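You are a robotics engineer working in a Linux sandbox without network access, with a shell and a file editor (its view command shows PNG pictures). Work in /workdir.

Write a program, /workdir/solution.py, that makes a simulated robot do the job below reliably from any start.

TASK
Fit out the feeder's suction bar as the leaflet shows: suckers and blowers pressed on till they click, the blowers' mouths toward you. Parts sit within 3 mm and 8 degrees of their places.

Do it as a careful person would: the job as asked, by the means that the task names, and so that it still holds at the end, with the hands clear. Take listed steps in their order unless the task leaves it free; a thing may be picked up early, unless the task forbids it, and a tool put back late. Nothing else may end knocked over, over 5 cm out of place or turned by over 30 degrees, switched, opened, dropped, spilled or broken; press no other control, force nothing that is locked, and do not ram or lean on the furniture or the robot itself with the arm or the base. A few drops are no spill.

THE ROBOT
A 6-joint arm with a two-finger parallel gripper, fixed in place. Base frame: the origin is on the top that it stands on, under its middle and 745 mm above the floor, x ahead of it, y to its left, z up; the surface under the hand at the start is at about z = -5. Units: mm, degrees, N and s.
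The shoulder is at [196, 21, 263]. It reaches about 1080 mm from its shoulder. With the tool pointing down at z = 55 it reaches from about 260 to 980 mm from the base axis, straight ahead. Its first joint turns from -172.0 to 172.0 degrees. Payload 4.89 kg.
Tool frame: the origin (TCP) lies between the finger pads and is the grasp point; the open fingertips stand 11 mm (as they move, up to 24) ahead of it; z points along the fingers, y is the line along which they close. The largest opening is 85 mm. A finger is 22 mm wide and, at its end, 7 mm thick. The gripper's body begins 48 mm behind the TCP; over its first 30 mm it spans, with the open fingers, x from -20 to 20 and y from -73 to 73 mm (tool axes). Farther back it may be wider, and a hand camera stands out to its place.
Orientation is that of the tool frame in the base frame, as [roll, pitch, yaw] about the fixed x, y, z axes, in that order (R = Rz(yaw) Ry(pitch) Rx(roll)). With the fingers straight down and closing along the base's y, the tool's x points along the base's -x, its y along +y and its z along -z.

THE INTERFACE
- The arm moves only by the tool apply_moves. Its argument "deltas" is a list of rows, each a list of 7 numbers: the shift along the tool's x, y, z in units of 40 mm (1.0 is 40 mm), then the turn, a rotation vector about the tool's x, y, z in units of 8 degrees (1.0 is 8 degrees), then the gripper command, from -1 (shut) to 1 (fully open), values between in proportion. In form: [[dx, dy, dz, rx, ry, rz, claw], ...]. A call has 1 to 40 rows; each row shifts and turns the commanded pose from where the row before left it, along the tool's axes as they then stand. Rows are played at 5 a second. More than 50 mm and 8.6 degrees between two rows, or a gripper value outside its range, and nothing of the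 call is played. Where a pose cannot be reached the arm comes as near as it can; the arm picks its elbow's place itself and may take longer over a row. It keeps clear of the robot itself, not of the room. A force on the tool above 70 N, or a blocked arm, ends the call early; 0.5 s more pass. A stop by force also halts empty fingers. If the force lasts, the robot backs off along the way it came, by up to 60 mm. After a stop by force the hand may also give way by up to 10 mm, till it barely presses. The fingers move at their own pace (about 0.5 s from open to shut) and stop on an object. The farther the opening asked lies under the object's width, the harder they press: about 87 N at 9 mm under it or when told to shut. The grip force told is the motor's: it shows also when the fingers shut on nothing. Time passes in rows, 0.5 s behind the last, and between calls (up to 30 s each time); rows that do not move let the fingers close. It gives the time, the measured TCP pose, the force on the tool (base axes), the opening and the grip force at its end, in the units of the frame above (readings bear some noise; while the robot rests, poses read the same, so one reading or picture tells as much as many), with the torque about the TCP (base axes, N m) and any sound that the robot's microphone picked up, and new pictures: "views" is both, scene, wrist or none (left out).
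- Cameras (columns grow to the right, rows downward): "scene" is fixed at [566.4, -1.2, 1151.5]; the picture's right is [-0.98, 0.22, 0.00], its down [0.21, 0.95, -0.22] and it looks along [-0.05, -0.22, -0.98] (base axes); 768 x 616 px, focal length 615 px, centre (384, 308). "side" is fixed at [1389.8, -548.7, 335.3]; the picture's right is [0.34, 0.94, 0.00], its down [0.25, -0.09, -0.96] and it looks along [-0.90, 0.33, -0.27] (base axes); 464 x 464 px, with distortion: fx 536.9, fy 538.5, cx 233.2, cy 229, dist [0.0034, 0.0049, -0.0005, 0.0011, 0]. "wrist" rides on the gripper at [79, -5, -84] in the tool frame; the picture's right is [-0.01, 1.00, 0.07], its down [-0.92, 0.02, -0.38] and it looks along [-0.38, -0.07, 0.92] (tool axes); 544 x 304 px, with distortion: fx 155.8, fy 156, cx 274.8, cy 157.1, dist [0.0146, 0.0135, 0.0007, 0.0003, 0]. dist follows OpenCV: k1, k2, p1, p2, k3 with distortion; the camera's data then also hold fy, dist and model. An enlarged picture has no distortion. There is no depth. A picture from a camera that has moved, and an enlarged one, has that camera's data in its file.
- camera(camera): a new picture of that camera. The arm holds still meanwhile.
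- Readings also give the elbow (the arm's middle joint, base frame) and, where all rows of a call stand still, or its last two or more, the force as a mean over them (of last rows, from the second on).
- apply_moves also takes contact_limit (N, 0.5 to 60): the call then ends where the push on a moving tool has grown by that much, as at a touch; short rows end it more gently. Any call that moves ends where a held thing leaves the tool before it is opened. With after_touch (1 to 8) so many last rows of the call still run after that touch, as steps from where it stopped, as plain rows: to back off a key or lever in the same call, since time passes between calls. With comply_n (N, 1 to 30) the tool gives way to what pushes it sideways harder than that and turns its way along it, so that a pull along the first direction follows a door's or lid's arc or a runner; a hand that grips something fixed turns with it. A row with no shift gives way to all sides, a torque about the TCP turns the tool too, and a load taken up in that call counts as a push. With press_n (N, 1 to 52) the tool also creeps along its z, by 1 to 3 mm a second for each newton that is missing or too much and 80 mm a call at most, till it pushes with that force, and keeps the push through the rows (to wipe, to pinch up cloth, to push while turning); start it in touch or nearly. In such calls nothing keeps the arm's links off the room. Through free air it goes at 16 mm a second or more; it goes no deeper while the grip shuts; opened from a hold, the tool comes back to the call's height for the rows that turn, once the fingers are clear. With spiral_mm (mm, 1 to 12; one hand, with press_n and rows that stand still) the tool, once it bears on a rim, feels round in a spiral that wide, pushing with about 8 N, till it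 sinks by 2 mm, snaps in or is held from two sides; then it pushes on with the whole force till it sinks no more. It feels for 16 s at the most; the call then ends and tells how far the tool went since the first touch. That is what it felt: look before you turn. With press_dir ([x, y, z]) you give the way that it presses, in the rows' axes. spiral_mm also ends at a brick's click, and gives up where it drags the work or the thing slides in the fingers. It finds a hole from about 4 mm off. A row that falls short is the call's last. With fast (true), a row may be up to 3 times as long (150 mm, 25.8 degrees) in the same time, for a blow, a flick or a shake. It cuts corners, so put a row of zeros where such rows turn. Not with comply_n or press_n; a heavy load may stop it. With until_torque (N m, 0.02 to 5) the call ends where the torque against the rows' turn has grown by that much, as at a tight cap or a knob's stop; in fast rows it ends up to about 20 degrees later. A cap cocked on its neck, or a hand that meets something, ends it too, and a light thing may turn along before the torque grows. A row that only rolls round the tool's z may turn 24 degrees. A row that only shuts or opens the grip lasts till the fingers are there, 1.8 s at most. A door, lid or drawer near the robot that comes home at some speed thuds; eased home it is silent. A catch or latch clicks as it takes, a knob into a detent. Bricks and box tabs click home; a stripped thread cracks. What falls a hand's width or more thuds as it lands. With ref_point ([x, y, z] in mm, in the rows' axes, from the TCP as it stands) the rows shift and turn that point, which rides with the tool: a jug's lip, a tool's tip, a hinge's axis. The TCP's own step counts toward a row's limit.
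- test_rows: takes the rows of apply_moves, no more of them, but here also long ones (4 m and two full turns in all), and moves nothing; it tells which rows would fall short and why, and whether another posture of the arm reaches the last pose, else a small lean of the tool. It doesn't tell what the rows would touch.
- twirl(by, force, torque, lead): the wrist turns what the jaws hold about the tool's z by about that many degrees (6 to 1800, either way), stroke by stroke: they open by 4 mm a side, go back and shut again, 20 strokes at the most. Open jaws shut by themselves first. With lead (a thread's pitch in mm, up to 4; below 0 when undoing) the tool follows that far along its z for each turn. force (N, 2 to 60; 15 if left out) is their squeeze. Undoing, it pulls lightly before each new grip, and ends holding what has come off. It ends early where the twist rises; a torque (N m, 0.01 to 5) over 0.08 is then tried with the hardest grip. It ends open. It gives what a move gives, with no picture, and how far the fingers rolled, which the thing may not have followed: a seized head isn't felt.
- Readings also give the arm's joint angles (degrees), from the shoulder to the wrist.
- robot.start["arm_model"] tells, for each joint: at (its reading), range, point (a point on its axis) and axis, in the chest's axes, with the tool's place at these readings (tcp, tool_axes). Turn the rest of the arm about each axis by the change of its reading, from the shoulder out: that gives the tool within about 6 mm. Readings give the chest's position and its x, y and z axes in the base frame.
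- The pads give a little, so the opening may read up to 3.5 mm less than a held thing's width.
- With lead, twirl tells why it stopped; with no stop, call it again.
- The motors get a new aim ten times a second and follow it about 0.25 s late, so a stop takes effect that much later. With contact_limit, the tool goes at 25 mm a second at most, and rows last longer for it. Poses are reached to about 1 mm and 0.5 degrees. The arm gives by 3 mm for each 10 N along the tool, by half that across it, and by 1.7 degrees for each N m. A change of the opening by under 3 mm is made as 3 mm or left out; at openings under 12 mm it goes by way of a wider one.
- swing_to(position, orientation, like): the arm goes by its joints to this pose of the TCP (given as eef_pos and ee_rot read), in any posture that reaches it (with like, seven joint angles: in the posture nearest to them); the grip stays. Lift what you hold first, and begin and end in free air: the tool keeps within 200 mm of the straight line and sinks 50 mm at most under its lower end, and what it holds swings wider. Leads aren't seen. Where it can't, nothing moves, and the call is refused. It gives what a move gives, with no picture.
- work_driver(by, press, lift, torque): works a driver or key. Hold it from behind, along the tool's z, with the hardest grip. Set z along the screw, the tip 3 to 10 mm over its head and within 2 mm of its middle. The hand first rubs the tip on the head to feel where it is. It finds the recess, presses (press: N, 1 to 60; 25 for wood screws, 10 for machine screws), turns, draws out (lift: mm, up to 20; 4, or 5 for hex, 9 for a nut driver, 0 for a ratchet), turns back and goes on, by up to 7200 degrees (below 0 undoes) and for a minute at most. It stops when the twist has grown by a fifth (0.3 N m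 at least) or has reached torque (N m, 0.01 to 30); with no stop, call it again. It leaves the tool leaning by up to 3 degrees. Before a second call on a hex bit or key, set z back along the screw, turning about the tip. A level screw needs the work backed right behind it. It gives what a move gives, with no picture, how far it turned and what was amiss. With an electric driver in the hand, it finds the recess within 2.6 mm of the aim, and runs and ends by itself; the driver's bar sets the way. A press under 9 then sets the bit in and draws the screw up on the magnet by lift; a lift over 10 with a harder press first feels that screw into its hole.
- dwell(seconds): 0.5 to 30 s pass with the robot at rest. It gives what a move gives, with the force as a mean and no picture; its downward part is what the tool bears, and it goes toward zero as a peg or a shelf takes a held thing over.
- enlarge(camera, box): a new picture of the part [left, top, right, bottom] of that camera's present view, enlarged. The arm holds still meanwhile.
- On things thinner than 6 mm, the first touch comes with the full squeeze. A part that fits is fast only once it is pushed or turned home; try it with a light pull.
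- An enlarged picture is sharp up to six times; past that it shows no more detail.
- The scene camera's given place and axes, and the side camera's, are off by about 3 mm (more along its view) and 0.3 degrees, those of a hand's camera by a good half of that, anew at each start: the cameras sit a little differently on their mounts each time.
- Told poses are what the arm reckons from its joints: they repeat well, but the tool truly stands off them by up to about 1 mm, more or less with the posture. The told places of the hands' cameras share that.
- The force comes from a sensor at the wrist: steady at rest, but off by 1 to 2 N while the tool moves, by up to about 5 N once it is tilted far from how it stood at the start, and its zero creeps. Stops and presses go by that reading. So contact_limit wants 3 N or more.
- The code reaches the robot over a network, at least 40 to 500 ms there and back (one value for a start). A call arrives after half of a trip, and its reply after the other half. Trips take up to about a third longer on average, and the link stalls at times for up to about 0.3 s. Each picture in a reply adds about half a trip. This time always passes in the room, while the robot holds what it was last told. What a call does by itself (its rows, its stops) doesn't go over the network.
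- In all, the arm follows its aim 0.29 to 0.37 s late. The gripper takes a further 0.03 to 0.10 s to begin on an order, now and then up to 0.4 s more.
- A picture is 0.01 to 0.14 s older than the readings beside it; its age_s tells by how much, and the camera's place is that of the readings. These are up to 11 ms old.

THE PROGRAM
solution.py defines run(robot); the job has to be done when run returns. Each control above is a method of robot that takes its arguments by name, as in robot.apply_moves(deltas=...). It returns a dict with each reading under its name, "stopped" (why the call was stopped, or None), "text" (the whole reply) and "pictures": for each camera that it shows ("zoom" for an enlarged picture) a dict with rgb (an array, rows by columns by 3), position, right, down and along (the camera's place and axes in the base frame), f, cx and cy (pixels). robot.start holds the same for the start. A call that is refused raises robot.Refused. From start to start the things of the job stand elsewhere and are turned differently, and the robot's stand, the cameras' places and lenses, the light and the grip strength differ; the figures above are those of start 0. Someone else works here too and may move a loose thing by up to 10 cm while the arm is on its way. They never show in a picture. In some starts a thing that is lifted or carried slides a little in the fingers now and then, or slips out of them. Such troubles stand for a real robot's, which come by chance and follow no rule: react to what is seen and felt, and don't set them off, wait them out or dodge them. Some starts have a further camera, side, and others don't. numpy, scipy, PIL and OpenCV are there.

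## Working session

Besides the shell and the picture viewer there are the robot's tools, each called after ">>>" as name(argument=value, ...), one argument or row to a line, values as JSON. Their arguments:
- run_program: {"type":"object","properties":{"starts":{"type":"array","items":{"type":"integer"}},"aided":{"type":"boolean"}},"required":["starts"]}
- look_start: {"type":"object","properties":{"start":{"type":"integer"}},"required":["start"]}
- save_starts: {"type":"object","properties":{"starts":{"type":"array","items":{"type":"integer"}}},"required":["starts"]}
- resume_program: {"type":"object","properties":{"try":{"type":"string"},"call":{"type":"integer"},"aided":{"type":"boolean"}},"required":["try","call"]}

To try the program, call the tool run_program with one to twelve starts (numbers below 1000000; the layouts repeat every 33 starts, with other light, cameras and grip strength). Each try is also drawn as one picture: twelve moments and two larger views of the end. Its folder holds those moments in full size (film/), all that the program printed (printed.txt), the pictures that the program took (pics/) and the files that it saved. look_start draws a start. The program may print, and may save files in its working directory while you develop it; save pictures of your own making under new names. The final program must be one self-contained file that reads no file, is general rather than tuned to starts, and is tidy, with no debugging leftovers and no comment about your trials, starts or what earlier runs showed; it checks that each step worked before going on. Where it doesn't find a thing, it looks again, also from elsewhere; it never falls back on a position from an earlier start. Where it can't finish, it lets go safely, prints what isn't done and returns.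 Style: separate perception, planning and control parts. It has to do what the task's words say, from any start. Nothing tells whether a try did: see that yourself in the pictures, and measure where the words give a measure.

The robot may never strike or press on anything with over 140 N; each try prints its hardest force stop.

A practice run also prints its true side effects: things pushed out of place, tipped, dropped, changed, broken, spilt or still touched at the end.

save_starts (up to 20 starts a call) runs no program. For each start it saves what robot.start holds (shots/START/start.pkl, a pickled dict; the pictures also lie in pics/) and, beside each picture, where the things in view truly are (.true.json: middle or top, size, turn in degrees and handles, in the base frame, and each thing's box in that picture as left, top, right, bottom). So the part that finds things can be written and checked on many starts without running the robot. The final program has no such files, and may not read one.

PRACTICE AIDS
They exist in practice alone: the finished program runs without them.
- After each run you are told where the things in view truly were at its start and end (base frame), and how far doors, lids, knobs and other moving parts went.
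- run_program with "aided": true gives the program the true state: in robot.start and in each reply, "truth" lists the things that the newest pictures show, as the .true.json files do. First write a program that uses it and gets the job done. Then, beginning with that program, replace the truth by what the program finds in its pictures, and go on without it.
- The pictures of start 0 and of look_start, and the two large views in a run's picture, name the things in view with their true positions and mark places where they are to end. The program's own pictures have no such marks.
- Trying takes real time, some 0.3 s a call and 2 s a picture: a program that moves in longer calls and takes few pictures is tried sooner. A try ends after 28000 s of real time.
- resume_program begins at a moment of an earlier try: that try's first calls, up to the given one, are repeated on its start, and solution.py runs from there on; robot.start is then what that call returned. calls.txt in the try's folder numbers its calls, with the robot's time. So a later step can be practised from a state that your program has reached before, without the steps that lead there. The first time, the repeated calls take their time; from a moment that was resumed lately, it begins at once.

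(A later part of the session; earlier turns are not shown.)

```bash
cd /workdir && cat src/22_findbar.py src/24_bench.py src/30_world.py
```

```text
def spot_bar(view, around):
    """The likeliest bright strip of the bar's size near a point, as a rough bar."""
    cell, reach = 3.0, 150
    run = np.arange(-reach, reach + 1) * cell
    grid = np.dstack([*np.meshgrid(run, run), np.zeros((len(run), len(run)))])
    brightness = view.tone.min(2)
    best = (-np.inf, None)
    for yaw in range(0, 180, 3):
        frame = shift((*around[:2], ROUGH_BENCH_LEVEL + BAR_HEIGHT * USUAL_SCALE)) @ turn(Z * yaw)
        flat = sample(brightness, view.project(apply(frame, grid)))
        strips, spots = cv2.blur(flat, (19, 3)), cv2.blur(flat, (3, 7))

        def at(image, x, y):
            return np.roll(image, (-round(y / cell), -round(x / cell)), (0, 1))

        sides = [np.minimum(at(strips, x, 10), at(strips, x, -10)) - np.maximum(at(strips, x, 27), at(strips, x, -27))
                 for x in (-114, -57, 0, 57, 114)]
        ends = [at(spots, 136 * end, 0) - at(spots, 157 * end, 0) for end in (1, -1)]
        contrast = np.mean(np.minimum(sides + ends, 0.5), 0)[50:-50, 50:-50]
        if contrast.max() > best[0]:
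            place = grid[50:-50, 50:-50].reshape(-1, 3)[cv2.blur(contrast, (3, 3)).argmax()]
            best = (contrast.max(), Bar(frame @ shift(place), USUAL_SCALE))
    return best[1]


def shown_bar_contour(frame, view, others=()):
    return Bar.contour()[view.shows(apply(frame, Bar.contour()[:, :3]), others)]


def outline_bar(view, bar):
    """Lay a rough bar on its edges in one view, at the height that it is taken to have."""
    shifts = lattice((X, 14, 2), (Y, 14, 2))
    trials = []
    for yaw, scale in itertools.product((-3, -1.5, 0, 1.5, 3), (0.92, 0.95, 0.98, 1.01, 1.04)):
        trial = Bar(bar.pose @ turn(Z * yaw), scale)
        offset, score = best_shift(view, trial.frame, Bar.contour(), shifts, 1.5)
        trials.append((score, Bar(shift(offset) @ trial.pose, scale)))
    bar = max(trials, key=lambda trial: trial[0])[1]

    def moved(values):
        return Bar(bar.pose @ shift((*values[:2], 0)) @ turn(Z * values[2]), bar.scale + values[3])

    values, support = fit_contours([view], shown_bar_contour, lambda values, _: moved(values).frame,
                                   (5, 5, 2, 0.03), (3, 1.5))
    return moved(values), support


def measure_bar(views, bar, level_is_known):
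    """The bar's pose and size, the wrist camera's offset and the support, from several wrist views."""
    def moved(values):
        return Bar(shift(values[:3]) @ bar.pose @ turn(Z * values[3]), bar.scale + values[4])

    values, support = fit_contours(views, shown_bar_contour,
                                   lambda values, view: shift(-view.axes @ values[5:]) @ moved(values).frame,
                                   (10, 10, 0.001 if level_is_known else 10, 2, 0.03, 2, 2, 2), (9, 5, 2.5, 1.2))
    return moved(values), values[5:], support


def face_bar(views, bar):
    """The bar turned so that its brass nipple lies at +x and its dark label at -y."""
    def merit(trial):
        nipple = apply(trial.frame, NIPPLE + lattice((X, 12, 2)))
        front = apply(trial.frame, lattice((X, 80, 2)) + (0, -BAR_HALF_WIDTH, NIPPLE[2]))
        total = 0.0
        for view in views:
            if (view.eye - trial.centre) @ trial.pose[:3, 1] < 0:
                tone = sample(view.tone, view.project(front)).mean(1)
                total += np.median(np.r_[tone[:12], tone[-12:]]) - np.percentile(tone[22:-22], 25)
                total += sample(colour_evidence(view, view.bench_colour)["brass"], view.project(nipple)).mean()
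        return total

    return max(bar, Bar(bar.pose @ turn(Z * 180), bar.scale), key=merit)


def bar_offset(view, bar, seat, others):
    """How far the bar appears from its measured place, judged by its edges near a seat."""
    def contour_in(frame, _):
        contour = shown_bar_contour(frame, view, others)
        return contour[np.abs(contour[:, 0] - seat.x) < 60]

    values, support = fit_contours([view], contour_in, lambda values, _: shift((*values, 0)) @ bar.frame,
                                   (1, 1), (3, 1.5, 0.8))
    return np.array([*values, 0.0]) * (support > 0.25)


def disc(radius):
    return cv2.getStructuringElement(cv2.MORPH_ELLIPSE, (2 * int(radius) + 1,) * 2)


def silhouette(view, point_sets):
    """Mask of the pixels that the hulls of some point sets cover."""
    mask = np.zeros(view.rgb.shape[:2], np.uint8)
    for points in point_sets:
        cv2.fillConvexPoly(mask, cv2.convexHull(np.round(view.project(points)).astype(np.int32)), 1)
    return mask > 0


def bare_bench(view, bar):
    """Mask of the bench: the even stretch of one colour that lies round the bar."""
    nearby = apply(bar.pose, lattice((X, 380, 20), (Y, 160, 20)) - Z * BAR_HEIGHT)
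    seeds = tuple(np.round(view.project(nearby[view.shows(nearby)])).astype(int).T[::-1])
    if len(seeds[0]) < 40:
        return np.zeros(view.rgb.shape[:2], bool)
    colour = np.log(cv2.GaussianBlur(view.rgb.astype(np.float32), (0, 0), 1.5) + 5)
    colour -= np.median(colour[seeds], 0)
    brightness = colour.mean(2)
    alike = (np.linalg.norm(colour - brightness[..., None], axis=2) < 0.11) & (np.abs(brightness) < 0.7)
    xx, _, yy = view.gradients
    even = cv2.blur(xx + yy, (3, 3)) < max(2.2 * np.median(np.sqrt(xx + yy)[seeds]), 0.012) ** 2
    labels, count = ndimage.label(cv2.morphologyEx((alike & even).astype(np.uint8), cv2.MORPH_OPEN, disc(2)))
    wanted = np.bincount(labels[seeds], minlength=count + 1) > 0.06 * len(seeds[0])
    return cv2.morphologyEx((wanted[labels] & (labels > 0)).astype(np.uint8), cv2.MORPH_CLOSE, disc(3)) > 0


class HeightMap:
    """How high the other things on the bench may stand. A ray that ends on bare bench is free."""
    CELL, REACH, TALLEST = 10.0, 950.0, 330.0

    def __init__(self, views, bar, parts, root):
        run = np.arange(-self.REACH, self.REACH + 1, self.CELL)
        cells = np.dstack([*np.meshgrid(run, run, indexing="ij"), np.zeros((len(run), len(run)))])
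        cells += (*bar.centre[:2], bar.bench_level + self.CELL / 2)
        self.origin = cells[0, 0]
        known = [box.corners() for box in bar.boxes] + [part.points for part in parts]
        self.heights = self._carve(cells, views, [self._free_pixels(view, bar, known) for view in views])
        by_shoulder = np.linalg.norm((cells - root)[..., :2], axis=2) < 250
        self.heights[by_shoulder] = np.minimum(self.heights[by_shoulder], root[2] - 90)
        self.heights[STAND_PLATE.distance(cells * (1, 1, 0) + Z * STAND_PLATE.pose[2, 3]) < 25] = 0
        solid = np.arange(0, self.TALLEST + 120, self.CELL) < self.heights[..., None]
        outside, inside = ndimage.distance_transform_edt(~solid), ndimage.distance_transform_edt(solid)
        self.field = np.where(solid, 0.5 - inside, outside - 0.5) * self.CELL

    @staticmethod
    def _free_pixels(view, bar, known):
        free = cv2.dilate(bare_bench(view, bar).astype(np.uint8), disc(2))
        free |= cv2.dilate(silhouette(view, known).astype(np.uint8), disc(5)) & cv2.dilate(free, disc(16))
        free = cv2.morphologyEx(free, cv2.MORPH_CLOSE, disc(3))
        free[[0, -1]], free[:, [0, -1]] = 0, 0
        return free

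    def _carve(self, cells, views, masks):
        levels = np.arange(0, self.TALLEST, self.CELL)

        def votes(images):
            return np.array([sum(sample(image, view.project(cells + Z * level)) for view, image in zip(views, images))
                             for level in levels])

        free = votes(masks) > 0
        heights = np.where(free.any(0), free.argmax(0) * self.CELL, self.TALLEST)
        # What hides bare bench from several places is there, even if the bench shows beneath it.
        bare, hiding = np.uint8(heights == 0), []
        for view, mask in zip(views, masks):
            ground = view.on_level(np.dstack(np.meshgrid(*map(np.arange, view.size))), self.origin[2])
            hidden = sample(bare, (ground - self.origin)[..., 1::-1] / self.CELL) & (mask == 0)
            hidden[hidden > 0] = view.shows(ground[hidden > 0])
            hiding.append(cv2.morphologyEx(hidden, cv2.MORPH_OPEN, disc(3)))
        eyes = np.array([view.eye for view in views])
        shares = [1 / np.sum(np.linalg.norm(eyes - eye, axis=1) < 60) for eye in eyes]
        seen = (votes([np.float32(image * share) for image, share in zip(hiding, shares)]) > 2.1) & ~free
        seen = ndimage.binary_opening(seen, np.ones((2, 2, 2)))
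        return np.maximum(heights, (seen * (levels + self.CELL)[:, None, None]).max(0))

    def distance(self, points):
        return ndimage.map_coordinates(self.field, ((points - self.origin) / self.CELL).T, order=1, mode="nearest")


# ======================================================================================
# Planning
# ======================================================================================


class World:
    """What is known of the bench, and how much room it leaves the arm."""
    BENCH, BAR, PARTS, THINGS, ROBOT = range(5)
    AMPLE = np.array([14.0, 14.0, 14.0, 35.0, 20.0])

    def __init__(self, kinematics, hand):
        self.kinematics, self.hand = kinematics, hand
        self.bar = None
        self.height_map = None
        self.loose = []      # parts on the bench
        self.seated = {}     # parts on the bar, by (kind, seat)

    def parts(self, but=None):
        return [part for part in (*self.loose, *self.seated.values()) if part is not but]

    def near(self, part, reach):
        """The other parts and the pieces of the bar that are within some reach of a part."""
        return [thing for thing in self.parts(part) + self.bar.boxes if thing.distance(part.middle) < reach]

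    def free_seats(self, kind):
        return [seat for seat in kind.seats if (kind, seat) not in self.seated]

    def missing(self, kind):
        return len(self.free_seats(kind)) > sum(part.kind is kind for part in self.loose)

    def gaps(self, pose, opening, held=None, ignore=None):
        """The room to spare toward the bench, the bar, the parts, other things and the robot itself.

        Below zero, the pose is too tight. A held part is given in tool axes.
        """
        joints = self.kinematics.joints(pose)
        if joints is None:
            return np.full(5, -100.0)
        balls = self.hand.balls(opening)
        hand = np.c_[apply(pose, balls[:, :3]), balls[:, 3] + 0.8 + 0.04 * (FINGER_REACH - balls[:, 2])]
        if held is not None:
            hand = np.vstack([hand, np.c_[apply(pose, held.points), np.full(len(held.points), -1.0)]])
        links = self.kinematics.links(joints)
        upper, fore, *wrist = (link.balls() for link in links[1:])
        outer = np.vstack([hand, *wrist])
        gaps = self.AMPLE.copy()
        gaps[self.ROBOT] = min(gap(STAND + (links[0],), outer) - 8, gap(links[1:3], hand) - 8,
                               gap(links[1:2], wrist[-1]) - 8, gap(STAND[2:3], np.vstack([upper[6:], fore])) - 8)
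        if self.bar is not None:
            low = outer[outer[:, 2] - outer[:, 3] < self.bar.centre[2] + 75]
            gaps[self.BENCH] = np.min(outer[:, 2] - outer[:, 3]) - self.bar.bench_level
            if len(low):
                middle = low[:, :3].mean(0)
                span = np.max(np.linalg.norm(low[:, :3] - middle, axis=1) + low[:, 3]) + 14
                gaps[self.BAR] = gap([box for box in self.bar.boxes if box.distance(middle) < span], low)
                gaps[self.PARTS] = gap([part for part in self.parts(ignore)
                                        if np.linalg.norm(part.middle - middle) < span + 35], low)
        if self.height_map is not None:
            beyond_shoulder = np.linalg.norm(upper[:, :2] - self.kinematics.root[:2], axis=1) > 240
            arm = np.vstack([outer, fore, upper[beyond_shoulder]])
            # The map overstates low things most, so low down some overlap with it is borne.
            arm[:, 3] -= np.interp(arm[:, 2] - self.bar.bench_level, (20, 150), (22, 8))
            gaps[self.THINGS] = gap([self.height_map], arm)
        return np.minimum(gaps, self.AMPLE)

    def tightness(self, poses, opening, held=None, ignore=None):
        """A cost for how little room there is at some poses; infinite if one of them is too tight."""
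        least = self.AMPLE
        for pose in poses:
            least = np.minimum(least, self.gaps(pose, opening, held, ignore))
            if least.min() < 0:
                return np.inf
        return (1 - least / self.AMPLE) ** 3 @ (0, 15, 20, 90, 50)

    def open_spots(self):
        """Some spots on the bench that are handy and have room around them, each with a cost."""
        spots = apply(self.bar.pose, lattice((X, 420, 35), (Y, 420, 35))) * (1, 1, 0) + Z * self.bar.bench_level
        things = self.bar.boxes + self.parts() + [self.height_map, STAND_PLATE]
        room = np.min([thing.distance(spots + Z * 5) for thing in things], 0)
        costs = (np.maximum(100 - room, 0) + 0.03 * np.linalg.norm(spots - self.bar.centre, axis=1)
                 + 0.3 * np.linalg.norm([self.kinematics.within_reach(spot, 380, 720) - spot for spot in spots], axis=1))
        chosen = []
        for k in np.argsort(costs):
            if len(chosen) < 12 and room[k] > 45 and all(np.linalg.norm(spots[k] - spot) > 75 for _, spot in chosen):
                chosen.append((costs[k], spots[k]))
        return chosen


def gap(things, balls):
    """The least distance between some things and some balls."""
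    return min((np.min(thing.distance(balls[:, :3]) - balls[:, 3]) for thing in things), default=np.inf)


def backed_off(pose, distances):
    return [pose @ shift(-Z * distance) for distance in distances]


def raised(pose, heights):
    return [shift(Z * height) @ pose for height in heights]


def cheapest(candidates, further_cost, enough=40):
    """The cheapest of some (cost, choice), or (inf, None). A further cost, which takes time to work
    out, is added to the most promising ones until enough of them have proved feasible."""
    best = (np.inf, None)
    for cost, choice in sorted(candidates, key=lambda candidate: candidate[0]):
        if cost >= best[0] or enough == 0:
            break
        cost += further_cost(choice)
        enough -= cost < np.inf
        if cost < best[0]:
            best = (cost, choice)
    return best


LOOKOUT_LEVEL = 400.0


def viewpoint(world, position, yaw, opening):
    """A free pose near a position, with the fingers down and the camera's side about toward yaw."""
    candidates = [(abs(twist) + 0.3 * abs(aside) + 0.3 * (nearest - 330) + 0.3 * up,
                   hand_pose(world.kinematics.within_reach(position + np.cross(Z, unit(position)) * aside,
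                                                           nearest, 760) + Z * up, yaw + twist))
                  for twist in (0, 20, -20) for aside in (0, 80, -80, 160, -160)
                  for nearest in (330, 400, 470) for up in (0, 40)]
    return cheapest(candidates, lambda pose: world.tightness([pose], opening))[1]


def lookouts(world, frame, opening):
    """High poses round the origin of a frame, from which the wrist camera looks over the bench."""
    poses = [viewpoint(world, apply(frame, (x, y, 0)) * (1, 1, 0) + Z * LOOKOUT_LEVEL,
                       azimuth(frame[:3, 0]) + yaw, opening)
             for x, y, yaw in ((260, 0, 180), (0, 170, 90), (-260, 0, 0), (0, -170, -90))]
    return [pose for pose in poses if pose is not None]


def close_viewpoints(world, spot, opening):
    """Up to two poses from which the wrist camera sees a spot from close by, from different sides."""
    toward_robot = azimuth(world.kinematics.root - spot)
    poses = (viewpoint(world, spot + Z * 130, toward_robot + yaw, opening) for yaw in (50, -50, 130, -130))
    return itertools.islice((pose for pose in poses if pose is not None), 2)


def joint_path(kinematics, stations, step):
    """Poses along straight runs in joint space, no farther apart than one row of a move may go."""
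    poses = []
    for a, b in zip(stations, stations[1:]):
        fine = [kinematics.pose(joints) for joints in np.linspace(a, b, 13)]
        rows = [max(np.linalg.norm(q[:3, 3] - p[:3, 3]) / step, np.linalg.norm(rotation_between(p, q)) / 7.5,
                    np.abs(b - a).max() / 120) for p, q in zip(fine, fine[1:])]
        progress = np.r_[0, np.cumsum(rows)]
        shares = np.interp(np.linspace(0, progress[-1], int(np.ceil(progress[-1])) + 1), progress, np.linspace(0, 1, 13))
        poses += [kinematics.pose(a + (b - a) * share) for share in shares[1:]]
    return poses


def route(world, start, start_joints, goal, opening, held):
    """The lowest way from one pose to another that keeps clear of everything, or None."""
    kinematics = world.kinematics

    def over(pose, level, drawn_in):
        position = np.array([*pose[:2, 3], max(pose[2, 3], level)])
        if drawn_in:
            return hand_pose(kinematics.within_reach(position, 440, 740), azimuth(pose[:3, 1]) + 90)
        return shift(position - pose[:3, 3]) @ pose

    at_start = world.gaps(start, opening, held) if kinematics.joints(start) is not None else world.AMPLE
    wanted = np.minimum(at_start, world.gaps(goal, opening, held))
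    best = (np.inf, None)
    for level, out, back in itertools.product((0, 110, 150, 200, 280, LOOKOUT_LEVEL), (False, True), (False, True)):
        stations = [kinematics.joints(pose) for pose in (over(start, level, out), over(goal, level, back), goal)]
        if any(joints is None for joints in stations) or ((out or back) and level < 150):
            continue
        stations = [start_joints] + stations[int(np.abs(stations[0] - start_joints).max() < 1):]
        least = wanted
        for pose in joint_path(kinematics, stations, 16):
            least = np.minimum(least, world.gaps(pose, opening, held))
            if np.any(least < np.minimum(wanted, 6) - 2):
                break
        else:
            if np.max(wanted - least) < best[0] - 2:
                best = (np.max(wanted - least), joint_path(kinematics, stations, 40 if held is None else 30))
            if best[0] < 3:
                break
    return best[1]
```

```bash
cd /workdir && cat src/32_plans.py dev/common.py tools/build.sh tools/cases.py tools/ed.py; ls runs | tail -20
```

```text
HOVER = 55.0             # the hand comes in and leaves along its fingers by this much
LIFT = 45.0              # a part goes straight up from the bench, and down to it, by this much
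STAND_OFF = 25.0         # a part waits so far over its seat that the camera sees both
LEAST_ENGAGEMENT = 5.0
LEANS = (0, -10, 10, -20, 20, -30, 30, -37, 40, 46, 52, 58)


@dataclass
class Load:
    """What the hand holds."""
    part: Part           # in tool axes
    width: float         # between the pads


@dataclass
class Grasp:
    part: Part
    pose: np.ndarray     # of the hand
    width: float
    opening: float       # on the way in
    flipped: bool = False

    @property
    def hover(self):
        return self.pose @ shift(-Z * HOVER)

    @cached_property
    def load(self):
        """Flipped, a part with two like ends has the other one as its top."""
        part = self.part.turned(self.part.pose[:3, 0] * 180 * self.flipped)
        return Load(part.at(inverse(self.pose) @ part.pose), self.width)

    def moved_to(self, part):
        """The same grasp of a part that was seen anew, or None if that rests in another way."""
        if part.pose[2, :3] @ self.part.pose[2, :3] < 0.99:
            return None
        yaw = 0.0 if abs(part.axis[2]) > 0.9 else wrap(azimuth(part.axis) - azimuth(self.part.axis))
        swapped = part.kind.reversible and abs(yaw) > 90
        motion = shift(part.grip_point) @ turn(Z * (yaw + 180 * swapped)) @ shift(-self.part.grip_point)
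        return Grasp(part, motion @ self.pose, self.width, self.opening, self.flipped != swapped)


@dataclass
class Placement:
    pose: np.ndarray     # of the hand when it lets go
    opening: float       # to let go
    descent: float       # length of the straight way down to it
    seat: Seat = None    # none on the bench


@dataclass
class Stroke:
    """Work on a part that is on the bar: the hand comes in to the first pose and leaves from the last."""
    poses: list
    opening: float


def pad_contact(held):
    """The length of a part's widest band that lies between the pads."""
    z = np.arange(0.25, held.kind.height, 0.5)
    band = apply(held.frame, z[np.interp(z, *zip(*held.kind.outline)) >= held.kind.grip[1], None] * Z)
    return 0.5 * np.sum((np.abs(band[:, 0]) < FINGER_HALF_WIDTH - 1.5) & (band[:, 2] < FINGER_REACH - 0.5))


def mouth_gap(hand, load, opening):
    """How near the fingers come to the mouth of a blower that they take by its body."""
    if not load.part.kind.has_mouth or load.width > load.part.width:
        return np.inf
    fingers = np.vstack([hand.balls(load.width), hand.balls(opening)])[:, :3]
    way_in = Z * np.array([0, 1.7, 3.4, 10])[:, None, None]
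    return load.part.mouth_distance(fingers[fingers[:, 2] > -20] - way_in).min()


def fingertip_edge(pose):
    """The middle of the lower edge of the fingertips."""
    return min(apply(pose, [(side * FINGER_HALF_WIDTH, 0, FINGER_REACH) for side in (1, -1)]), key=lambda p: p[2])


def hand_on(point, yaw, lean, floor, side=0.0, depth=8.0):
    """The hand with a point so deep between its fingertips, but no lower than a floor allows."""
    pose = hand_pose(point, yaw, lean) @ shift((side, 0, depth - FINGER_REACH))
    return shift(Z * max(floor + (1.3 if lean else 2.5) - fingertip_edge(pose)[2], 0)) @ pose


def effort(world, start, goal):
    """A cost for the way from a pose, if one is given, to a goal; infinite if that is out of reach."""
    there, here = (None if pose is None else world.kinematics.joints(pose) for pose in (goal, start))
    if there is None or here is None:
        return np.inf if there is None else 0.0
    return 0.02 * np.linalg.norm(goal[:3, 3] - start[:3, 3]) + 0.04 * abs(there[-1] - here[-1])


def holds_on_standing(part, bar):
    """Rows of cost, hand pose, width and whether the part counts as flipped."""
    ahead = azimuth((part if part.kind.has_mouth else bar).pose[:3, 0])
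    for yaw, lean in itertools.product(range(0, 360, 15), LEANS):
        for side, depth in ((0, 9), (5, 9), (-5, 9), (0, 2)):
            yield (abs(lean - 40 * (part.axis[2] < 0)) + 2 * abs(side) + 9 - depth,
                   hand_on(part.grip_point, ahead + yaw, lean, bar.bench_level, side, depth), part.width, False)


def holds_on_lying(part, bar):
    """A blower is best taken from mouth to back, since the hand can then lean far toward its top."""
    if part.kind.has_mouth:
        span = (MOUTH_X[1] + 1) * part.scale + part.width / 2
        head = apply(part.frame, Z * np.mean(MOUTH_Z)) + unit(part.pose[:3, 0] * (1, 1, 0)) * (span - part.width) / 2
        holds = [(0, head, span, False), (20, part.grip_point, part.width, False)]
    else:
        holds = [(abs(along), part.grip_point + part.axis * along, part.width, along < 0)
                 for along in (1, 5, -1, -5)[:4 if part.kind.reversible else 1]]
    for (cost, point, width, flipped), yaw, lean in itertools.product(holds, (0, 180), LEANS):
        yield cost + 0.2 * abs(lean), hand_on(point, azimuth(part.axis) + yaw, lean, bar.bench_level), width, flipped


def holds_endwise(part, bar):
    """A lying part taken by its two ends. That only serves to bring it into the open."""
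    low, high = part.kind.outline[0][0], part.kind.height
    length = np.ptp(part.points @ unit(part.axis * (1, 1, 0)))
    for yaw, lean, side in itertools.product((90, -90), LEANS, (0, 5, -5)):
        pose = hand_on(apply(part.frame, Z * (low + high) / 2), azimuth(part.axis) + yaw, lean, bar.bench_level, side)
        yield 40 + abs(lean) + abs(side), pose, length, False


def plan_lift(world, grasp):
    """The cost and the poses of taking a grasped part away, straight up or else back along the fingers."""
    up = raised(grasp.pose, (8, 25, LIFT))
    back = up[:1] + backed_off(up[0], (18, 36, HOVER))
    return cheapest([(0, up), (5, back)],
                    lambda poses: 0.3 * world.tightness(poses, grasp.width, grasp.load.part, grasp.part))


def grasp_cost(world, grasp):
    if pad_contact(grasp.load.part) < 5 or mouth_gap(world.hand, grasp.load, grasp.opening) < 1.2:
        return np.inf
    cost = world.tightness(backed_off(grasp.pose, (0, 12, 30, HOVER)), grasp.opening, ignore=grasp.part)
    if cost < np.inf:
        eye = apply(grasp.hover, world.hand.eye)
        hidden = np.any([thing.hides(eye, grasp.part.points) for thing in world.near(grasp.part, 80)], 0)
        cost += 40 * np.mean(hidden) + plan_lift(world, grasp)[0]
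    return cost


def placement_cost(world, load, placement):
    pose = placement.pose
    cost = world.tightness(backed_off(pose, (0, 15, HOVER)), placement.opening)
    if cost < np.inf:
        cost += 0.3 * world.tightness(raised(pose, (placement.descent / 2, placement.descent)), load.width)
        neighbours = [part for (_, seat), part in world.seated.items() if seat != placement.seat]
        if gap(neighbours, np.c_[apply(pose, load.part.points), np.ones(len(load.part.points))]) < 0:
            return np.inf
    return cost


def seat_candidates(world, load, seat):
    """Ways to bring a load down on a seat. What stays short of home slides or is pressed down."""
    kind, bar = load.part.kind, world.bar
    home, travel = bar.home(kind, seat), kind.travel * bar.scale
    hand = home @ inverse(load.part.pose)
    lean = angle_between(hand[:3, 2], -Z)
    least, most = max(bar.centre[2] + 1.5 - fingertip_edge(hand)[2], 0), travel - LEAST_ENGAGEMENT
    if least > most or lean > 68 or apply(hand, world.hand.eye)[2] < bar.centre[2] + seat.height + 10:
        return
    square = azimuth(bar.pose[:3, 0]) - azimuth(hand[:3, 1])
    spins = [(square + spin, 30 * kind.has_mouth) for spin in range(0, 360, 15)] + [(0, 0)] * kind.has_mouth
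    for (spin, twisting), short in itertools.product(spins, {least, min(least + 8, most), most}):
        pose = shift(Z * short) @ home @ turn(Z * spin) @ inverse(load.part.pose)
        for spare, more in ((9, 0), (3.5, 6)):
            yield (0.6 * lean + 4 * short + twisting + more,
                   Placement(pose, load.width + spare, travel - short + STAND_OFF, seat))


def plan_seating(world, load, start=None):
    """The cost and the best way of bringing a load on a free seat."""
    return cheapest([(cost + effort(world, start, placement.pose), placement)
                     for seat in world.free_seats(load.part.kind)
                     for cost, placement in seat_candidates(world, load, seat)],
                    lambda placement: placement_cost(world, load, placement))


def restful_leans(held):
    """Costs and leans of the hand at which a held part is near to resting, the right way up if possible."""
    def miss(rest, lean):
        up, wanted = (hand_pose(0 * Z, 0, lean) @ held.pose)[2, :3], rest[2, :3]
        if held.kind.has_mouth:
            return angle_between(up, wanted)
        return abs(angle_between(np.abs(up) if held.kind.reversible else up, Z) - angle_between(wanted, Z))

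    for rest in resting_poses(held.kind):
        lean = min(range(-38, 60, 2), key=lambda lean: miss(rest, lean) + 0.1 * abs(lean))
        if miss(rest, lean) < (3 if abs(rest[2, 2]) > 0.9 else 30):
            yield angle_between(rest[:3, 2], Z) + 2 * miss(rest, lean), lean


def plan_set_down(world, load, start=None):
    """The cost and the best way of putting a load on the bench where it is easy to take again."""
    def further_cost(placement):
        part, cost = load.part.at(placement.pose @ load.part.pose), 0.0
        if abs(part.axis[2]) < 0.9:
            retake = hand_on(part.top, azimuth(-part.axis), LEANS[-1], world.bar.bench_level)
            cost = world.tightness(backed_off(retake, (0, HOVER + 25)) + raised(retake, [LIFT]), 40)
        return cost if cost == np.inf else cost + placement_cost(world, load, placement)

    candidates = []
    for (unrest, lean), (crowding, spot) in itertools.product(restful_leans(load.part), world.open_spots()):
        for yaw in range(0, 360, 30):
            pose = hand_pose(spot, yaw, lean) @ shift(-load.part.middle)
            lowest = min(apply(pose, load.part.points)[:, 2].min(), fingertip_edge(pose)[2] - 1.3)
            pose = shift(Z * (spot[2] - lowest)) @ pose
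            candidates.append((unrest + crowding + effort(world, start, pose), Placement(pose, load.width + 8, LIFT)))
    return cheapest(candidates, further_cost, 15)


def plan_grasp(world, part, start, for_seat):
    """The best grasp of a part to bring it either on a seat or into the open, or None."""
    onward_costs = {}

    def further_cost(grasp):
        held = grasp.load.part
        key = (round(grasp.width), *np.round(held.middle), *np.round(held.axis * 20))
        cost = grasp_cost(world, grasp) if onward_costs.get(key, 0) < np.inf else np.inf
        if cost < np.inf and key not in onward_costs:
            onward_costs[key] = (plan_seating if for_seat else plan_set_down)(world, grasp.load)[0]
        return cost + onward_costs.get(key, 0)

    if abs(part.axis[2]) > 0.9:
        holds = holds_on_standing(part, world.bar)
    else:
        holds = [*holds_on_lying(part, world.bar), *(() if for_seat else holds_endwise(part, world.bar))]
    return cheapest([(cost + more + effort(world, start, pose), Grasp(part, pose, width, width + spare, flipped))
                     for cost, pose, width, flipped in holds for spare, more in ((12, 0), (5, 8))], further_cost)[1]


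def choose_grasp(world, kind, start):
    """A grasp that brings a part of this kind on a seat, or at least into the open, or that takes
    a neighbour out of its way. None if there is no such grasp."""
    parts = sorted((part for part in world.loose if part.kind is kind), key=lambda part: part.distance(start[:3, 3]))
    neighbours = [other for part in parts for other in world.loose
                  if other.kind is not kind and other.distance(part.middle) < 50]
    options = [(part, True) for part in parts] + [(part, False) for part in parts + neighbours]
    return next(filter(None, (plan_grasp(world, part, start, for_seat) for part, for_seat in options)), None)


def best_stroke(world, part, start, candidates):
    def further_cost(stroke):
        poses = stroke.poses + [pose for end in {0, len(stroke.poses) - 1}
                                for pose in backed_off(stroke.poses[end], (20, HOVER))]
        cost = world.tightness(poses, stroke.opening, ignore=part)
        if cost < np.inf and np.ptp([world.kinematics.joints(pose)[-1] for pose in poses]) > 200:
            return np.inf
        return cost

    return cheapest([(cost + effort(world, start, stroke.poses[0]), stroke) for cost, stroke in candidates],
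                    further_cost)[1]


def plan_twist(world, part, angle, start):
    """A stroke that turns a blower in its hole by an angle, or by a share of it where room is short."""
    candidates, opening = [], part.width + 7
    for yaw, lean in itertools.product((0, 180), LEANS):
        grip = hand_on(part.top - Z * 6, azimuth(part.pose[:3, 0]) + yaw, lean, -np.inf)
        if mouth_gap(world.hand, Grasp(part, grip, part.width, opening).load, opening) > 0.4:
            for share in (1, 0.5, 0.25):
                angles = np.linspace(0, angle * share, int(abs(angle) * share / 7) + 2)
                arc = [shift(part.middle) @ turn(Z * a) @ shift(-part.middle) @ grip for a in angles]
                candidates.append((abs(lean) + 200 * (1 - share), Stroke(arc, opening)))
    return best_stroke(world, part, start, candidates)


def plan_press(world, point, opening, start, part=None):
    """A stroke that sets the fingertips, or their lower edge if the hand has to lean, on a point."""
    along_bar = azimuth(world.bar.pose[:3, 0])
    return best_stroke(world, part, start, [
        (2 * abs(lean), Stroke([hand_pose(point, along_bar + yaw, lean)
                                @ shift((FINGER_HALF_WIDTH * np.sign(lean), 0, -FINGER_REACH))], opening))
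        for yaw in range(0, 360, 15) for lean in range(-30, 31, 6)])


import pickle, time, os
np.set_printoptions(precision=1,suppress=True,linewidth=190)
NOW=[0.0]; TRUTH=[]; _LOG=[]; _N=[0]; _CASES=[]
def log(*a):
    with open('log.txt','a') as f: print('%5.0f'%NOW[0],*a,file=f)
_print=print
def print(*a,**k):
    if 'file' not in k: log('PRINT',*a)
    _print(*a,**k)
def desc(pose,bar):
    return 'yaw %.0f lean %.0f'%(wrap(azimuth(pose[:3,1])+90-azimuth(bar.pose[:3,0])),np.degrees(np.arcsin(pose[2,0])))
def err(part):
    if not part: return ''
    c=apply(part.frame,(8,0,10)) if part.kind.has_mouth else part.middle
    ts=[t for t in TRUTH if t['name']==part.kind.name]
    if not ts: return ''
    t=min(ts,key=lambda t:np.linalg.norm(c-t['centre']))
    return 'ERR %s tilt %.0f/%s'%(c-t['centre'],part.tilt,t['tilt'])+(' yaw %.0f/%s'%(azimuth(part.pose[:3,0]),t['yaw']) if part.kind.has_mouth else '')
def note_fit(view,part,support,others):
    _N[0]+=1
    im=np.ascontiguousarray(view.rgb[:,:,::-1]).copy()
    if part:
        for u,v in np.round(view.project(apply(part.frame,shown_contour(part,view,others)[:,:3]))).astype(int): im[v,u]=(0,255,0)
    cv2.putText(im,'%d %.2f'%(_N[0],support),(5,20),0,0.7,(0,255,255),2)
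    cv2.imwrite('fit%03d.jpg'%_N[0],im)
    log('      fit%03d'%_N[0],part and part.kind.colour,'sup %.2f'%support,part and (bool(has_colour(view,part,others)),round(part.tilt)))
def _record(f):
    def g(view,*a):
        def enc(x):
            if isinstance(x,Part): return ('part',x.kind.name,x.pose,x.scale)
            if isinstance(x,Bar): return ('bar',x.pose,x.scale)
            if isinstance(x,Kind): return ('kind',x.name)
            if isinstance(x,Seat): return ('seat',x.x)
            if isinstance(x,list): return [enc(y) for y in x]
            return x
        v={k:getattr(view,k) for k in('size','axes','eye','focal','centre','dist')}; v['png']=cv2.imencode('.png',view.rgb)[1]
        v['boxes']=[(b.pose,b.half) for b in view.blockers if isinstance(b,Box)]; v['caps']=[(b.start,b.end,b.radius) for b in view.blockers if isinstance(b,Capsule)]
        with open('cases.pkl','ab') as h: pickle.dump((f.__name__,_N[0]+1,v,[enc(x) for x in a],list(TRUTH)),h)
        return f(view,*a)
    return g
find_resting,find_held,find_seated,bar_offset=map(_record,(find_resting,find_held,find_seated,bar_offset))
def patch(robot):
    p=robot.start.setdefault('pictures',{})
    if 'wrist' not in p or 'scene' not in p:
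        for c in('scene','wrist'):
            r=robot.camera(camera=c); p[c]=r['pictures'][c]
        if 'eef_pos' not in robot.start:
            r=robot.dwell(seconds=0.5)
            robot.start.update({k:v for k,v in r.items() if k!='pictures'})
#!/bin/bash
cd /workdir
if [ "$1" = final ]; then cat src/*.py | grep -v '#DEV' > solution.py; else cat src/*.py dev/common.py "$@" > solution.py; fi
python3 -m py_compile solution.py && wc -l solution.py
def log(*a): pass
def note_fit(*a): pass
KINDS={k.name:k for k in LEAFLET_ORDER}
def cases(d):
    def dec(x):
        if isinstance(x,list): return [dec(y) for y in x]
        if isinstance(x,tuple):
            return {'part':lambda:Part(KINDS[x[1]],x[2],x[3]),'bar':lambda:Bar(x[1],x[2]),'kind':lambda:KINDS[x[1]],'seat':lambda:[s for s in SEATS if s.x==x[1]][0]}[x[0]]()
        return x
    out=[]
    with open(d+'/cases.pkl','rb') as f:
        while True:
            try: name,n,v,a,T=pickle.load(f)
            except EOFError: break
            view=View(dict(rgb=cv2.imdecode(v['png'],1),right=v['axes'][:,0],down=v['axes'][:,1],along=v['axes'][:,2],position=v['eye'],f=v['focal'][0],fy=v['focal'][1],cx=v['centre'][0]+.5,cy=v['centre'][1]+.5,dist=v['dist']),blockers=[Box(p,-h,h) for p,h in v['boxes']]+[Capsule(*c) for c in v.get('caps',[])])
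            out.append((name,n,view,[dec(x) for x in a],T))
    return out
def crop(view,part,r=22,size=400,contour=True):
    c=view.project(part.middle); h=r*view.pixels_per_mm(part.middle); up=size/2/h
    M=np.array([[up,0,size/2-c[0]*up],[0,up,size/2-c[1]*up]])
    im=cv2.warpAffine(view.rgb[:,:,::-1].copy(),M,(size,size),flags=cv2.INTER_CUBIC)
    if contour:
        for p in view.project(apply(part.frame,shown_contour(part,view,[])[:,:3])):
            u,v=np.round(M@np.r_[p,1]).astype(int)
            if 0<=u<size-1 and 0<=v<size-1: im[v,u]=(255,0,255); im[v,u+1]=(255,0,255)
    return im
def edit(p,*pairs):
    p='/workdir/src/'+p if '/' not in p else p
    s=open(p).read()
    for pr in pairs:
        if len(pr)==2:
            assert s.count(pr[0])==1,(p,pr[0],s.count(pr[0])); s=s.replace(*pr)
        else:
            i=s.index(pr[0]); j=s.index(pr[1],i+1) if pr[1] else len(s); s=s[:i]+pr[2]+s[j:]
    open(p,'w').write(s)
006_start0
006_start1
006_start10
006_start12
006_start16
006_start2
006_start4
006_start5
006_start6
006_start7
007_start1
008_start1
009_start1
010_start0
011_start1
011_start2
011_start3
011_start4
011_start5
011_start6
```

```bash
cd /workdir && for n in 1 2 4; do echo "== $n"; uniq runs/011_start$n/log.txt | head -60 | cut -c1-170; done
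```

```text
== 1
    2 bar scene [328.6  69.5  39.6] scale 0.993 support 0.89
   41 bar seen 4 [328.2  76.5  36.2] scale 0.992 support 0.72
   50 bar felt [328.2  76.5  37.7] yaw -41.0 scale 0.992 support 0.72 [-1.7  0.6 -1.8]
   50 scene offset [-0.6  6.8  0. ] support 0.99
   54       fit001 brass sup 0.38 (True, 90)
   54    lead scene brass [472. 469.] [476.4 475.8   3. ] ERR [ 62.4 568.8  -2. ] tilt 90/0
   54       fit002 brass sup 0.56 (True, 90)
   54    lead scene brass [654. -29.] [655.6 -16.1   3. ] ERR [66.6 78.9 -2. ] tilt 90/0
   54       fit003 black sup 0.97 (True, 0)
   54    lead scene black [136. 281.] [136.4 280.    3. ] ERR [-0.6  0.   0. ] tilt 0/0
   54       fit004 black sup 0.98 (True, 0)
   54    lead scene black [-12. 401.] [-11.2 399.6   3. ] ERR [-0.2  0.6  0. ] tilt 0/0
   54       fit005 blue sup 0.98 (True, 0)
   54    lead scene blue [442. 159.] [441.7 157.2   3. ] ERR [-0.3 -1.8  0. ] tilt 0/0
   54       fit006 blue sup 0.95 (True, 0)
   54    lead scene blue [258. -17.] [258.7 -16.8   3. ] ERR [-1.3 -0.8  0. ] tilt 0/0
   54       fit007 red sup 0.60 (True, 90)
   54    lead scene red [ 486. -245.] [ 485.8 -243.3    0. ] ERR [-0.8 -2.5  0. ] tilt 90/90 yaw -48/133.0
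   54       fit008 red sup 0.50 (True, 180)
   54    lead scene red [332. -83.] [337.3 -72.8   9. ] ERR [ 2.4  8.9 14.9] tilt 180/90 yaw 27/139.0
   54       fit009 steel sup 0.76 (True, 0)
   54    lead scene steel [340. 175.] [340.6 174.5   0. ] ERR [-0.4 -0.5  0. ] tilt 0/0
   54       fit010 steel sup 0.73 (True, 0)
   54    lead scene steel [422. 117.] [423.4 119.8   0. ] ERR [ 0.4 -1.2  0. ] tilt 0/0
   54 fetch brass [655.6 -16.1   3. ] tilt 90 yaw 136 lean 52 w 22
   72       fit011 brass sup 0.44 (True, 90)
   72    hover [649.3  -1.4   3. ] moved [-6.3 14.7  0. ] ERR [60.3 93.6 -2. ] tilt 90/0
   72 fetch brass [649.3  -1.4   3. ] tilt 90 yaw 136 lean 52 w 22
   74       fit012 brass sup 0.44 (True, 90)
   74    hover [650.7  -2.5   3. ] moved [ 1.4 -1.1  0. ] ERR [61.7 92.5 -2. ] tilt 90/0
   84    grip 18.1 of 21.8, 19 N [0.7 0.4 1.6]
   85 deliver 125 yaw 150 lean -38 descent 59.7
   90       held kept [-0.  -0.1 -0. ] ang 0.0 sup 0.06 squash 1.00
   90       held slid [-0.9 -0.  -1.2] ang 21.4 sup 0.30 squash 1.00
   90       fit013 brass sup 0.30 (True, 22)
   90    load ERR [  7.6  88.7 107.5] tilt 22/0
   90    aim: bar [-0.3 -1.   0. ] hand [8.3 0.  3. ] [  0.  -21.4   0. ]
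   90 PRINT long brass sleeve: it has shifted in the fingers
   90 deliver BENCH yaw 131 lean 30 descent 45.0
  102       fit014 brass sup 0.52 (True, 90)
  102    hover [545.2  59.7   3. ] moved [-7.8 -7.7 -0.6] ERR [-43.8 154.7  -2. ] tilt 90/0
  102 fetch brass [545.2  59.7   3. ] tilt 90 yaw -145 lean -37 w 22
  109       fit015 brass sup 0.49 (True, 90)
  109    hover [544.3  55.5   3. ] moved [-0.9 -4.2  0. ] ERR [-44.7 150.5  -2. ] tilt 90/0
  109 fetch brass [544.3  55.5   3. ] tilt 90 yaw 126 lean 52 w 22
  121       fit016 brass sup 0.48 (True, 90)
  121    hover [549.4  68.7   3. ] moved [ 5.1 13.2  0. ] ERR [-39.6 163.7  -2. ] tilt 90/0
  121 fetch brass [549.4  68.7   3. ] tilt 90 yaw 124 lean 52 w 22
  122       fit017 brass sup 0.44 (True, 90)
  122    hover [549.1  67.4   3. ] moved [-0.3 -1.4  0. ] ERR [-39.9 162.4  -2. ] tilt 90/0
  130    grip 18.1 of 21.8, 19 N [1.2 0.8 1.7]
  131 deliver 125 yaw 150 lean -38 descent 59.7
  136       held kept [-0. -0. -0.] ang 0.0 sup 0.03 squash 1.00
  136       held slid [-0.8 -0.  -1.1] ang 19.8 sup 0.32 squash 1.00
  136       fit018 brass sup 0.32 (True, 20)
  136    load ERR [  8.3  88.1 106.7] tilt 20/0
  136    aim: bar [-0.8 -0.8  0. ] hand [8.  0.  2.6] [  0.  -19.8   0. ]
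  138       held kept [-0.3  0.  -0.2] ang 0.0 sup 0.28 squash 1.00
  138       held slid [9.6 1.1 6.1] ang 2.7 sup 0.37 squash 1.00
  138       fit019 brass sup 0.28 (True, 0)
== 2
    1 bar scene [ 267.  -517.4   39.6] scale 0.965 support 1.00
   41 bar seen 4 [ 268.8 -516.8   38.5] scale 0.967 support 0.78
   49 bar felt [ 268.8 -516.8   40.6] yaw 143.6 scale 0.967 support 0.78 [-0.8  0.8 -1.1]
   49 scene offset [1.8 0.3 0. ] support 1.00
   52       fit001 brass sup 0.69 (True, 0)
   52    lead scene brass [ 595. -515.] [ 593.8 -514.1    8.7] ERR [ 0.8 -0.1 -0.3] tilt 0/0
   52       fit002 brass sup 0.59 (True, 0)
   52    lead scene brass [ 447. -591.] [ 446.9 -590.4    8.7] ERR [ 0.9 -0.4 -0.3] tilt 0/0
   52       fit003 black sup 0.99 (True, 0)
   52    lead scene black [ 499. -691.] [ 498.  -689.3    6.8] ERR [ 1.  -0.3 -0.2] tilt 0/0
   52       fit004 black sup 0.99 (True, 0)
   52    lead scene black [ 217. -625.] [ 216.9 -624.5    6.8] ERR [-0.1 -0.5 -0.2] tilt 0/0
   52       fit005 blue sup 0.99 (True, 0)
   52    lead scene blue [ 169. -565.] [ 168.9 -564.4    6.8] ERR [-0.1 -0.4 -0.2] tilt 0/0
   52       fit006 blue sup 0.98 (True, 0)
   52    lead scene blue [ 321. -479.] [ 322.1 -478.7    6.8] ERR [ 0.1  0.3 -0.2] tilt 0/0
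   52       fit007 red sup 0.57 (True, 180)
   52    lead scene red [ 301. -283.] [ 291.2 -283.5   12.6] ERR [ 4.8 -9.  14.3] tilt 180/90 yaw -11/-102.0
   52       fit008 red sup 0.77 (True, 90)
   52    lead scene red [ 279. -349.] [ 280.3 -348.     3.9] ERR [-0.3 -0.1 -0.2] tilt 90/90 yaw -124/56.0
   52       fit009 steel sup 0.78 (True, 0)
   52    lead scene steel [ 107. -411.] [ 108.4 -411.1    3.9] ERR [-0.6 -0.1 -0.1] tilt 0/0
   52       fit010 steel sup 0.64 (True, 90)
   52    lead scene steel [ 303. -931.] [ 299.2 -939.8    4.8] ERR [ 191.2 -393.8    0.8] tilt 90/0
   52 fetch brass [ 446.9 -590.4    8.7] tilt 0 yaw -150 lean 0 w 21
   66       fit011 brass sup 0.67 (True, 0)
   66    hover [ 446.1 -590.3    8.7] moved [-0.9  0.1  0. ] ERR [ 0.1 -0.3 -0.3] tilt 0/0
   74    grip 20.9 of 21.3, 49 N [0.  0.  0.1]
   75 deliver -125 yaw -180 lean 0 descent 58.8
   77       held kept [ 0.1 -0.5  0.1] ang 0.0 sup 0.77 squash 1.00
   77       held slid [ 0.1 -0.5  0. ] ang 0.4 sup 0.78 squash 1.00
   77       fit012 brass sup 0.77 (True, 0)
   77    load ERR [-0.2  0.3  0. ] tilt 0/0
   77    aim: bar [ 0.6 -0.1  0. ] hand [-0.1  0.5 -0.1] [ 0.  0. -0.]
   86    depth 33.5 side [-0.4  0. ] F [ 0.7  0.5 -0.4] grip 20.9 48
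   89       fit013 brass sup 0.82 (True, 0)
   89    seated: height 1.1 angle -0.0 ERR [0.8 0.5 1.3] tilt 0/0
   89 fetch brass [ 593.8 -514.1    8.7] tilt 0 yaw -105 lean 0 w 21
   95       fit014 brass sup 0.74 (True, 0)
   95    hover [ 593.2 -514.2    8.7] moved [-0.5 -0.1  0. ] ERR [ 0.2 -0.2 -0.3] tilt 0/0
  103    grip 20.9 of 21.3, 47 N [0.3 0.5 0.2]
  104 deliver 125 yaw 180 lean 0 descent 58.8
  108       held kept [-0.3 -0.2 -0.2] ang 0.0 sup 0.64 squash 1.00
  108       held slid [ 0.  -0.2 -0.6] ang 0.2 sup 0.67 squash 1.00
  108       fit015 brass sup 0.64 (True, 0)
  108    load ERR [ 0.1 -0.   0.3] tilt 0/0
  108    aim: bar [-0.2 -0.2  0. ] hand [0.3 0.2 0.2] [0. 0. 0.]
  115    depth 33.6 side [ 0.3 -0.2] F [0.3 0.  0. ] grip 20.9 48
  118       fit016 brass sup 0.80 (True, 0)
  118    seated: height -0.9 angle 0.0 ERR [-0.1  0.4 -0.7] tilt 0/0
  118 fetch steel [ 108.4 -411.1    3.9] tilt 0 yaw 30 lean 0 w 17
  130       fit017 steel sup 0.69 (True, 0)
  130    hover [ 108.7 -411.3    3.9] moved [ 0.3 -0.2  0. ] ERR [-0.3 -0.3 -0.1] tilt 0/0
  139    grip 16.9 of 17.4, 48 N [0.4 0.5 0.3]
  140 deliver 25 yaw 45 lean 0 descent 49.2
  142       held kept [-0.1 -0.5 -0. ] ang 0.0 sup 0.58 squash 1.00
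  142       held slid [-0.  -0.4 -0.2] ang 2.3 sup 0.58 squash 1.00
  142       fit018 steel sup 0.58 (True, 0)
  142    load ERR [ 0.6 -0.3  0.3] tilt 0/0
  142    aim: bar [-0.8  0.2  0. ] hand [0.1 0.5 0. ] [-0. -0.  0.]
== 4
    1 bar scene [ 399.4 -311.3   39.6] scale 0.982 support 0.94
   46 bar seen 4 [ 401.3 -310.1   39.2] scale 0.986 support 0.69
   56 bar felt [ 401.3 -310.2   36.6] yaw 169.1 scale 0.986 support 0.69 [ 1.3 -2.7  1.8]
   56 scene offset [2.4 2.  0. ] support 0.88
   59       fit001 brass sup 0.64 (True, 0)
   59    lead scene brass [ 177. -272.] [ 178.5 -272.     4.1] 
   59       fit002 brass sup 0.70 (True, 0)
   59    lead scene brass [ 219. -464.] [ 217.7 -466.3    4.1] 
   59       fit003 black sup 0.92 (True, 0)
   59    lead scene black [ 339. -460.] [ 340.3 -457.8    2.1] 
   59       fit004 black sup 0.95 (True, 0)
   59    lead scene black [ 385. -186.] [ 384.9 -185.8    2.1] 
   59       fit005 blue sup 0.84 (True, 0)
   59    lead scene blue [ 185. -398.] [ 186.6 -395.9    2.1] 
   59       fit006 blue sup 0.94 (True, 0)
   59    lead scene blue [ 443. -244.] [ 443.9 -244.     2.1] 
   59       fit007 red sup 0.78 (True, 90)
   59    lead scene red [ 191. -340.] [ 193.7 -337.1   -0.8] 
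   59       fit008 red sup 0.70 (True, 90)
   59    lead scene red [ 565. -412.] [ 566.  -418.3   -0.8] 
   59       fit009 steel sup 0.64 (True, 0)
   59    lead scene steel [ 691. -264.] [ 691.8 -263.1   -0.8] 
   59       fit010 steel sup 0.81 (True, 90)
   59    lead scene steel [ 405. -682.] [ 403.6 -694.4    0.1] 
   59 fetch brass [ 217.7 -466.3    4.1] tilt 0 yaw -90 lean -20 w 22
   80       fit011 brass sup 0.80 (True, 0)
   80    hover [ 217.7 -466.6    4.1] moved [-0.  -0.3  0. ] 
   89    grip 21.6 of 21.7, 37 N [ 1.7  0.3 -0.1]
   91 deliver 125 yaw -105 lean -20 descent 59.5
   93       held kept [-0.  1. -0.] ang 0.0 sup 0.78 squash 1.00
   93       held slid [0.  1.  0.1] ang 2.4 sup 0.93 squash 1.00
   93       fit012 brass sup 0.78 (True, 0)
   93    load 
   93    aim: bar [-0.1 -0.1  0. ] hand [ 0. -1.  0.] [ 0.  0. -0.]
  103    depth 34.7 side [ 0.3 -0.2] F [1.5 0.5 0.5] grip 21.6 38
  107       fit013 brass sup 0.81 (True, 0)
  107    seated: height 0.0 angle -0.0 
  107 fetch brass [ 178.5 -272.     4.1] tilt 0 yaw -180 lean -10 w 22
  116       fit014 brass sup 0.67 (True, 0)
  116    hover [ 177.7 -272.4    4.1] moved [-0.8 -0.4  0. ] 
  126    grip 21.6 of 21.7, 37 N [0.1 0.8 0.1]
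  127 deliver -125 yaw -180 lean -10 descent 59.5
  131       held kept [-0.1  1.  -0.1] ang 0.0 sup 0.85 squash 1.00
  131       held slid [-0.1  1.1 -0.1] ang 0.1 sup 0.86 squash 1.00
  131       fit015 brass sup 0.85 (True, 0)
  131    load ERR [-0.  -1.   0.1] tilt 0/0
  131    aim: bar [0.1 0.2 0. ] hand [ 0.1 -1.   0.1] [0. 0. 0.]
  141    depth 34.7 side [-0.6  0.4] F [ 2.1 -2.7 -0.1] grip 21.6 37
  145       fit016 brass sup 0.81 (True, 0)
  145    seated: height 0.1 angle -0.0 ERR [ 0.3 -1.3  0.5] tilt 0/0
  145 fetch steel [ 691.8 -263.1   -0.8] tilt 0 yaw -165 lean 0 w 18
  150       fit017 steel sup 0.89 (True, 0)
  150    hover [ 692.6 -262.4   -0.8] moved [0.8 0.7 0. ] ERR [ 0.6 -0.4  0.2] tilt 0/0
  160    grip 17.7 of 17.8, 38 N [ 0.5 -0.   0.3]
  161 deliver -25 yaw 180 lean 0 descent 49.7
  165       held kept [0.3 0.2 0.2] ang 0.0 sup 0.79 squash 1.00
  165       held slid [-0.   0.3  0.7] ang 0.4 sup 0.79 squash 1.00
  165       fit018 steel sup 0.79 (True, 0)
  165    load 
  165    aim: bar [-0.2  0.2  0. ] hand [-0.3 -0.2 -0.2] [ 0. -0. -0.]
```

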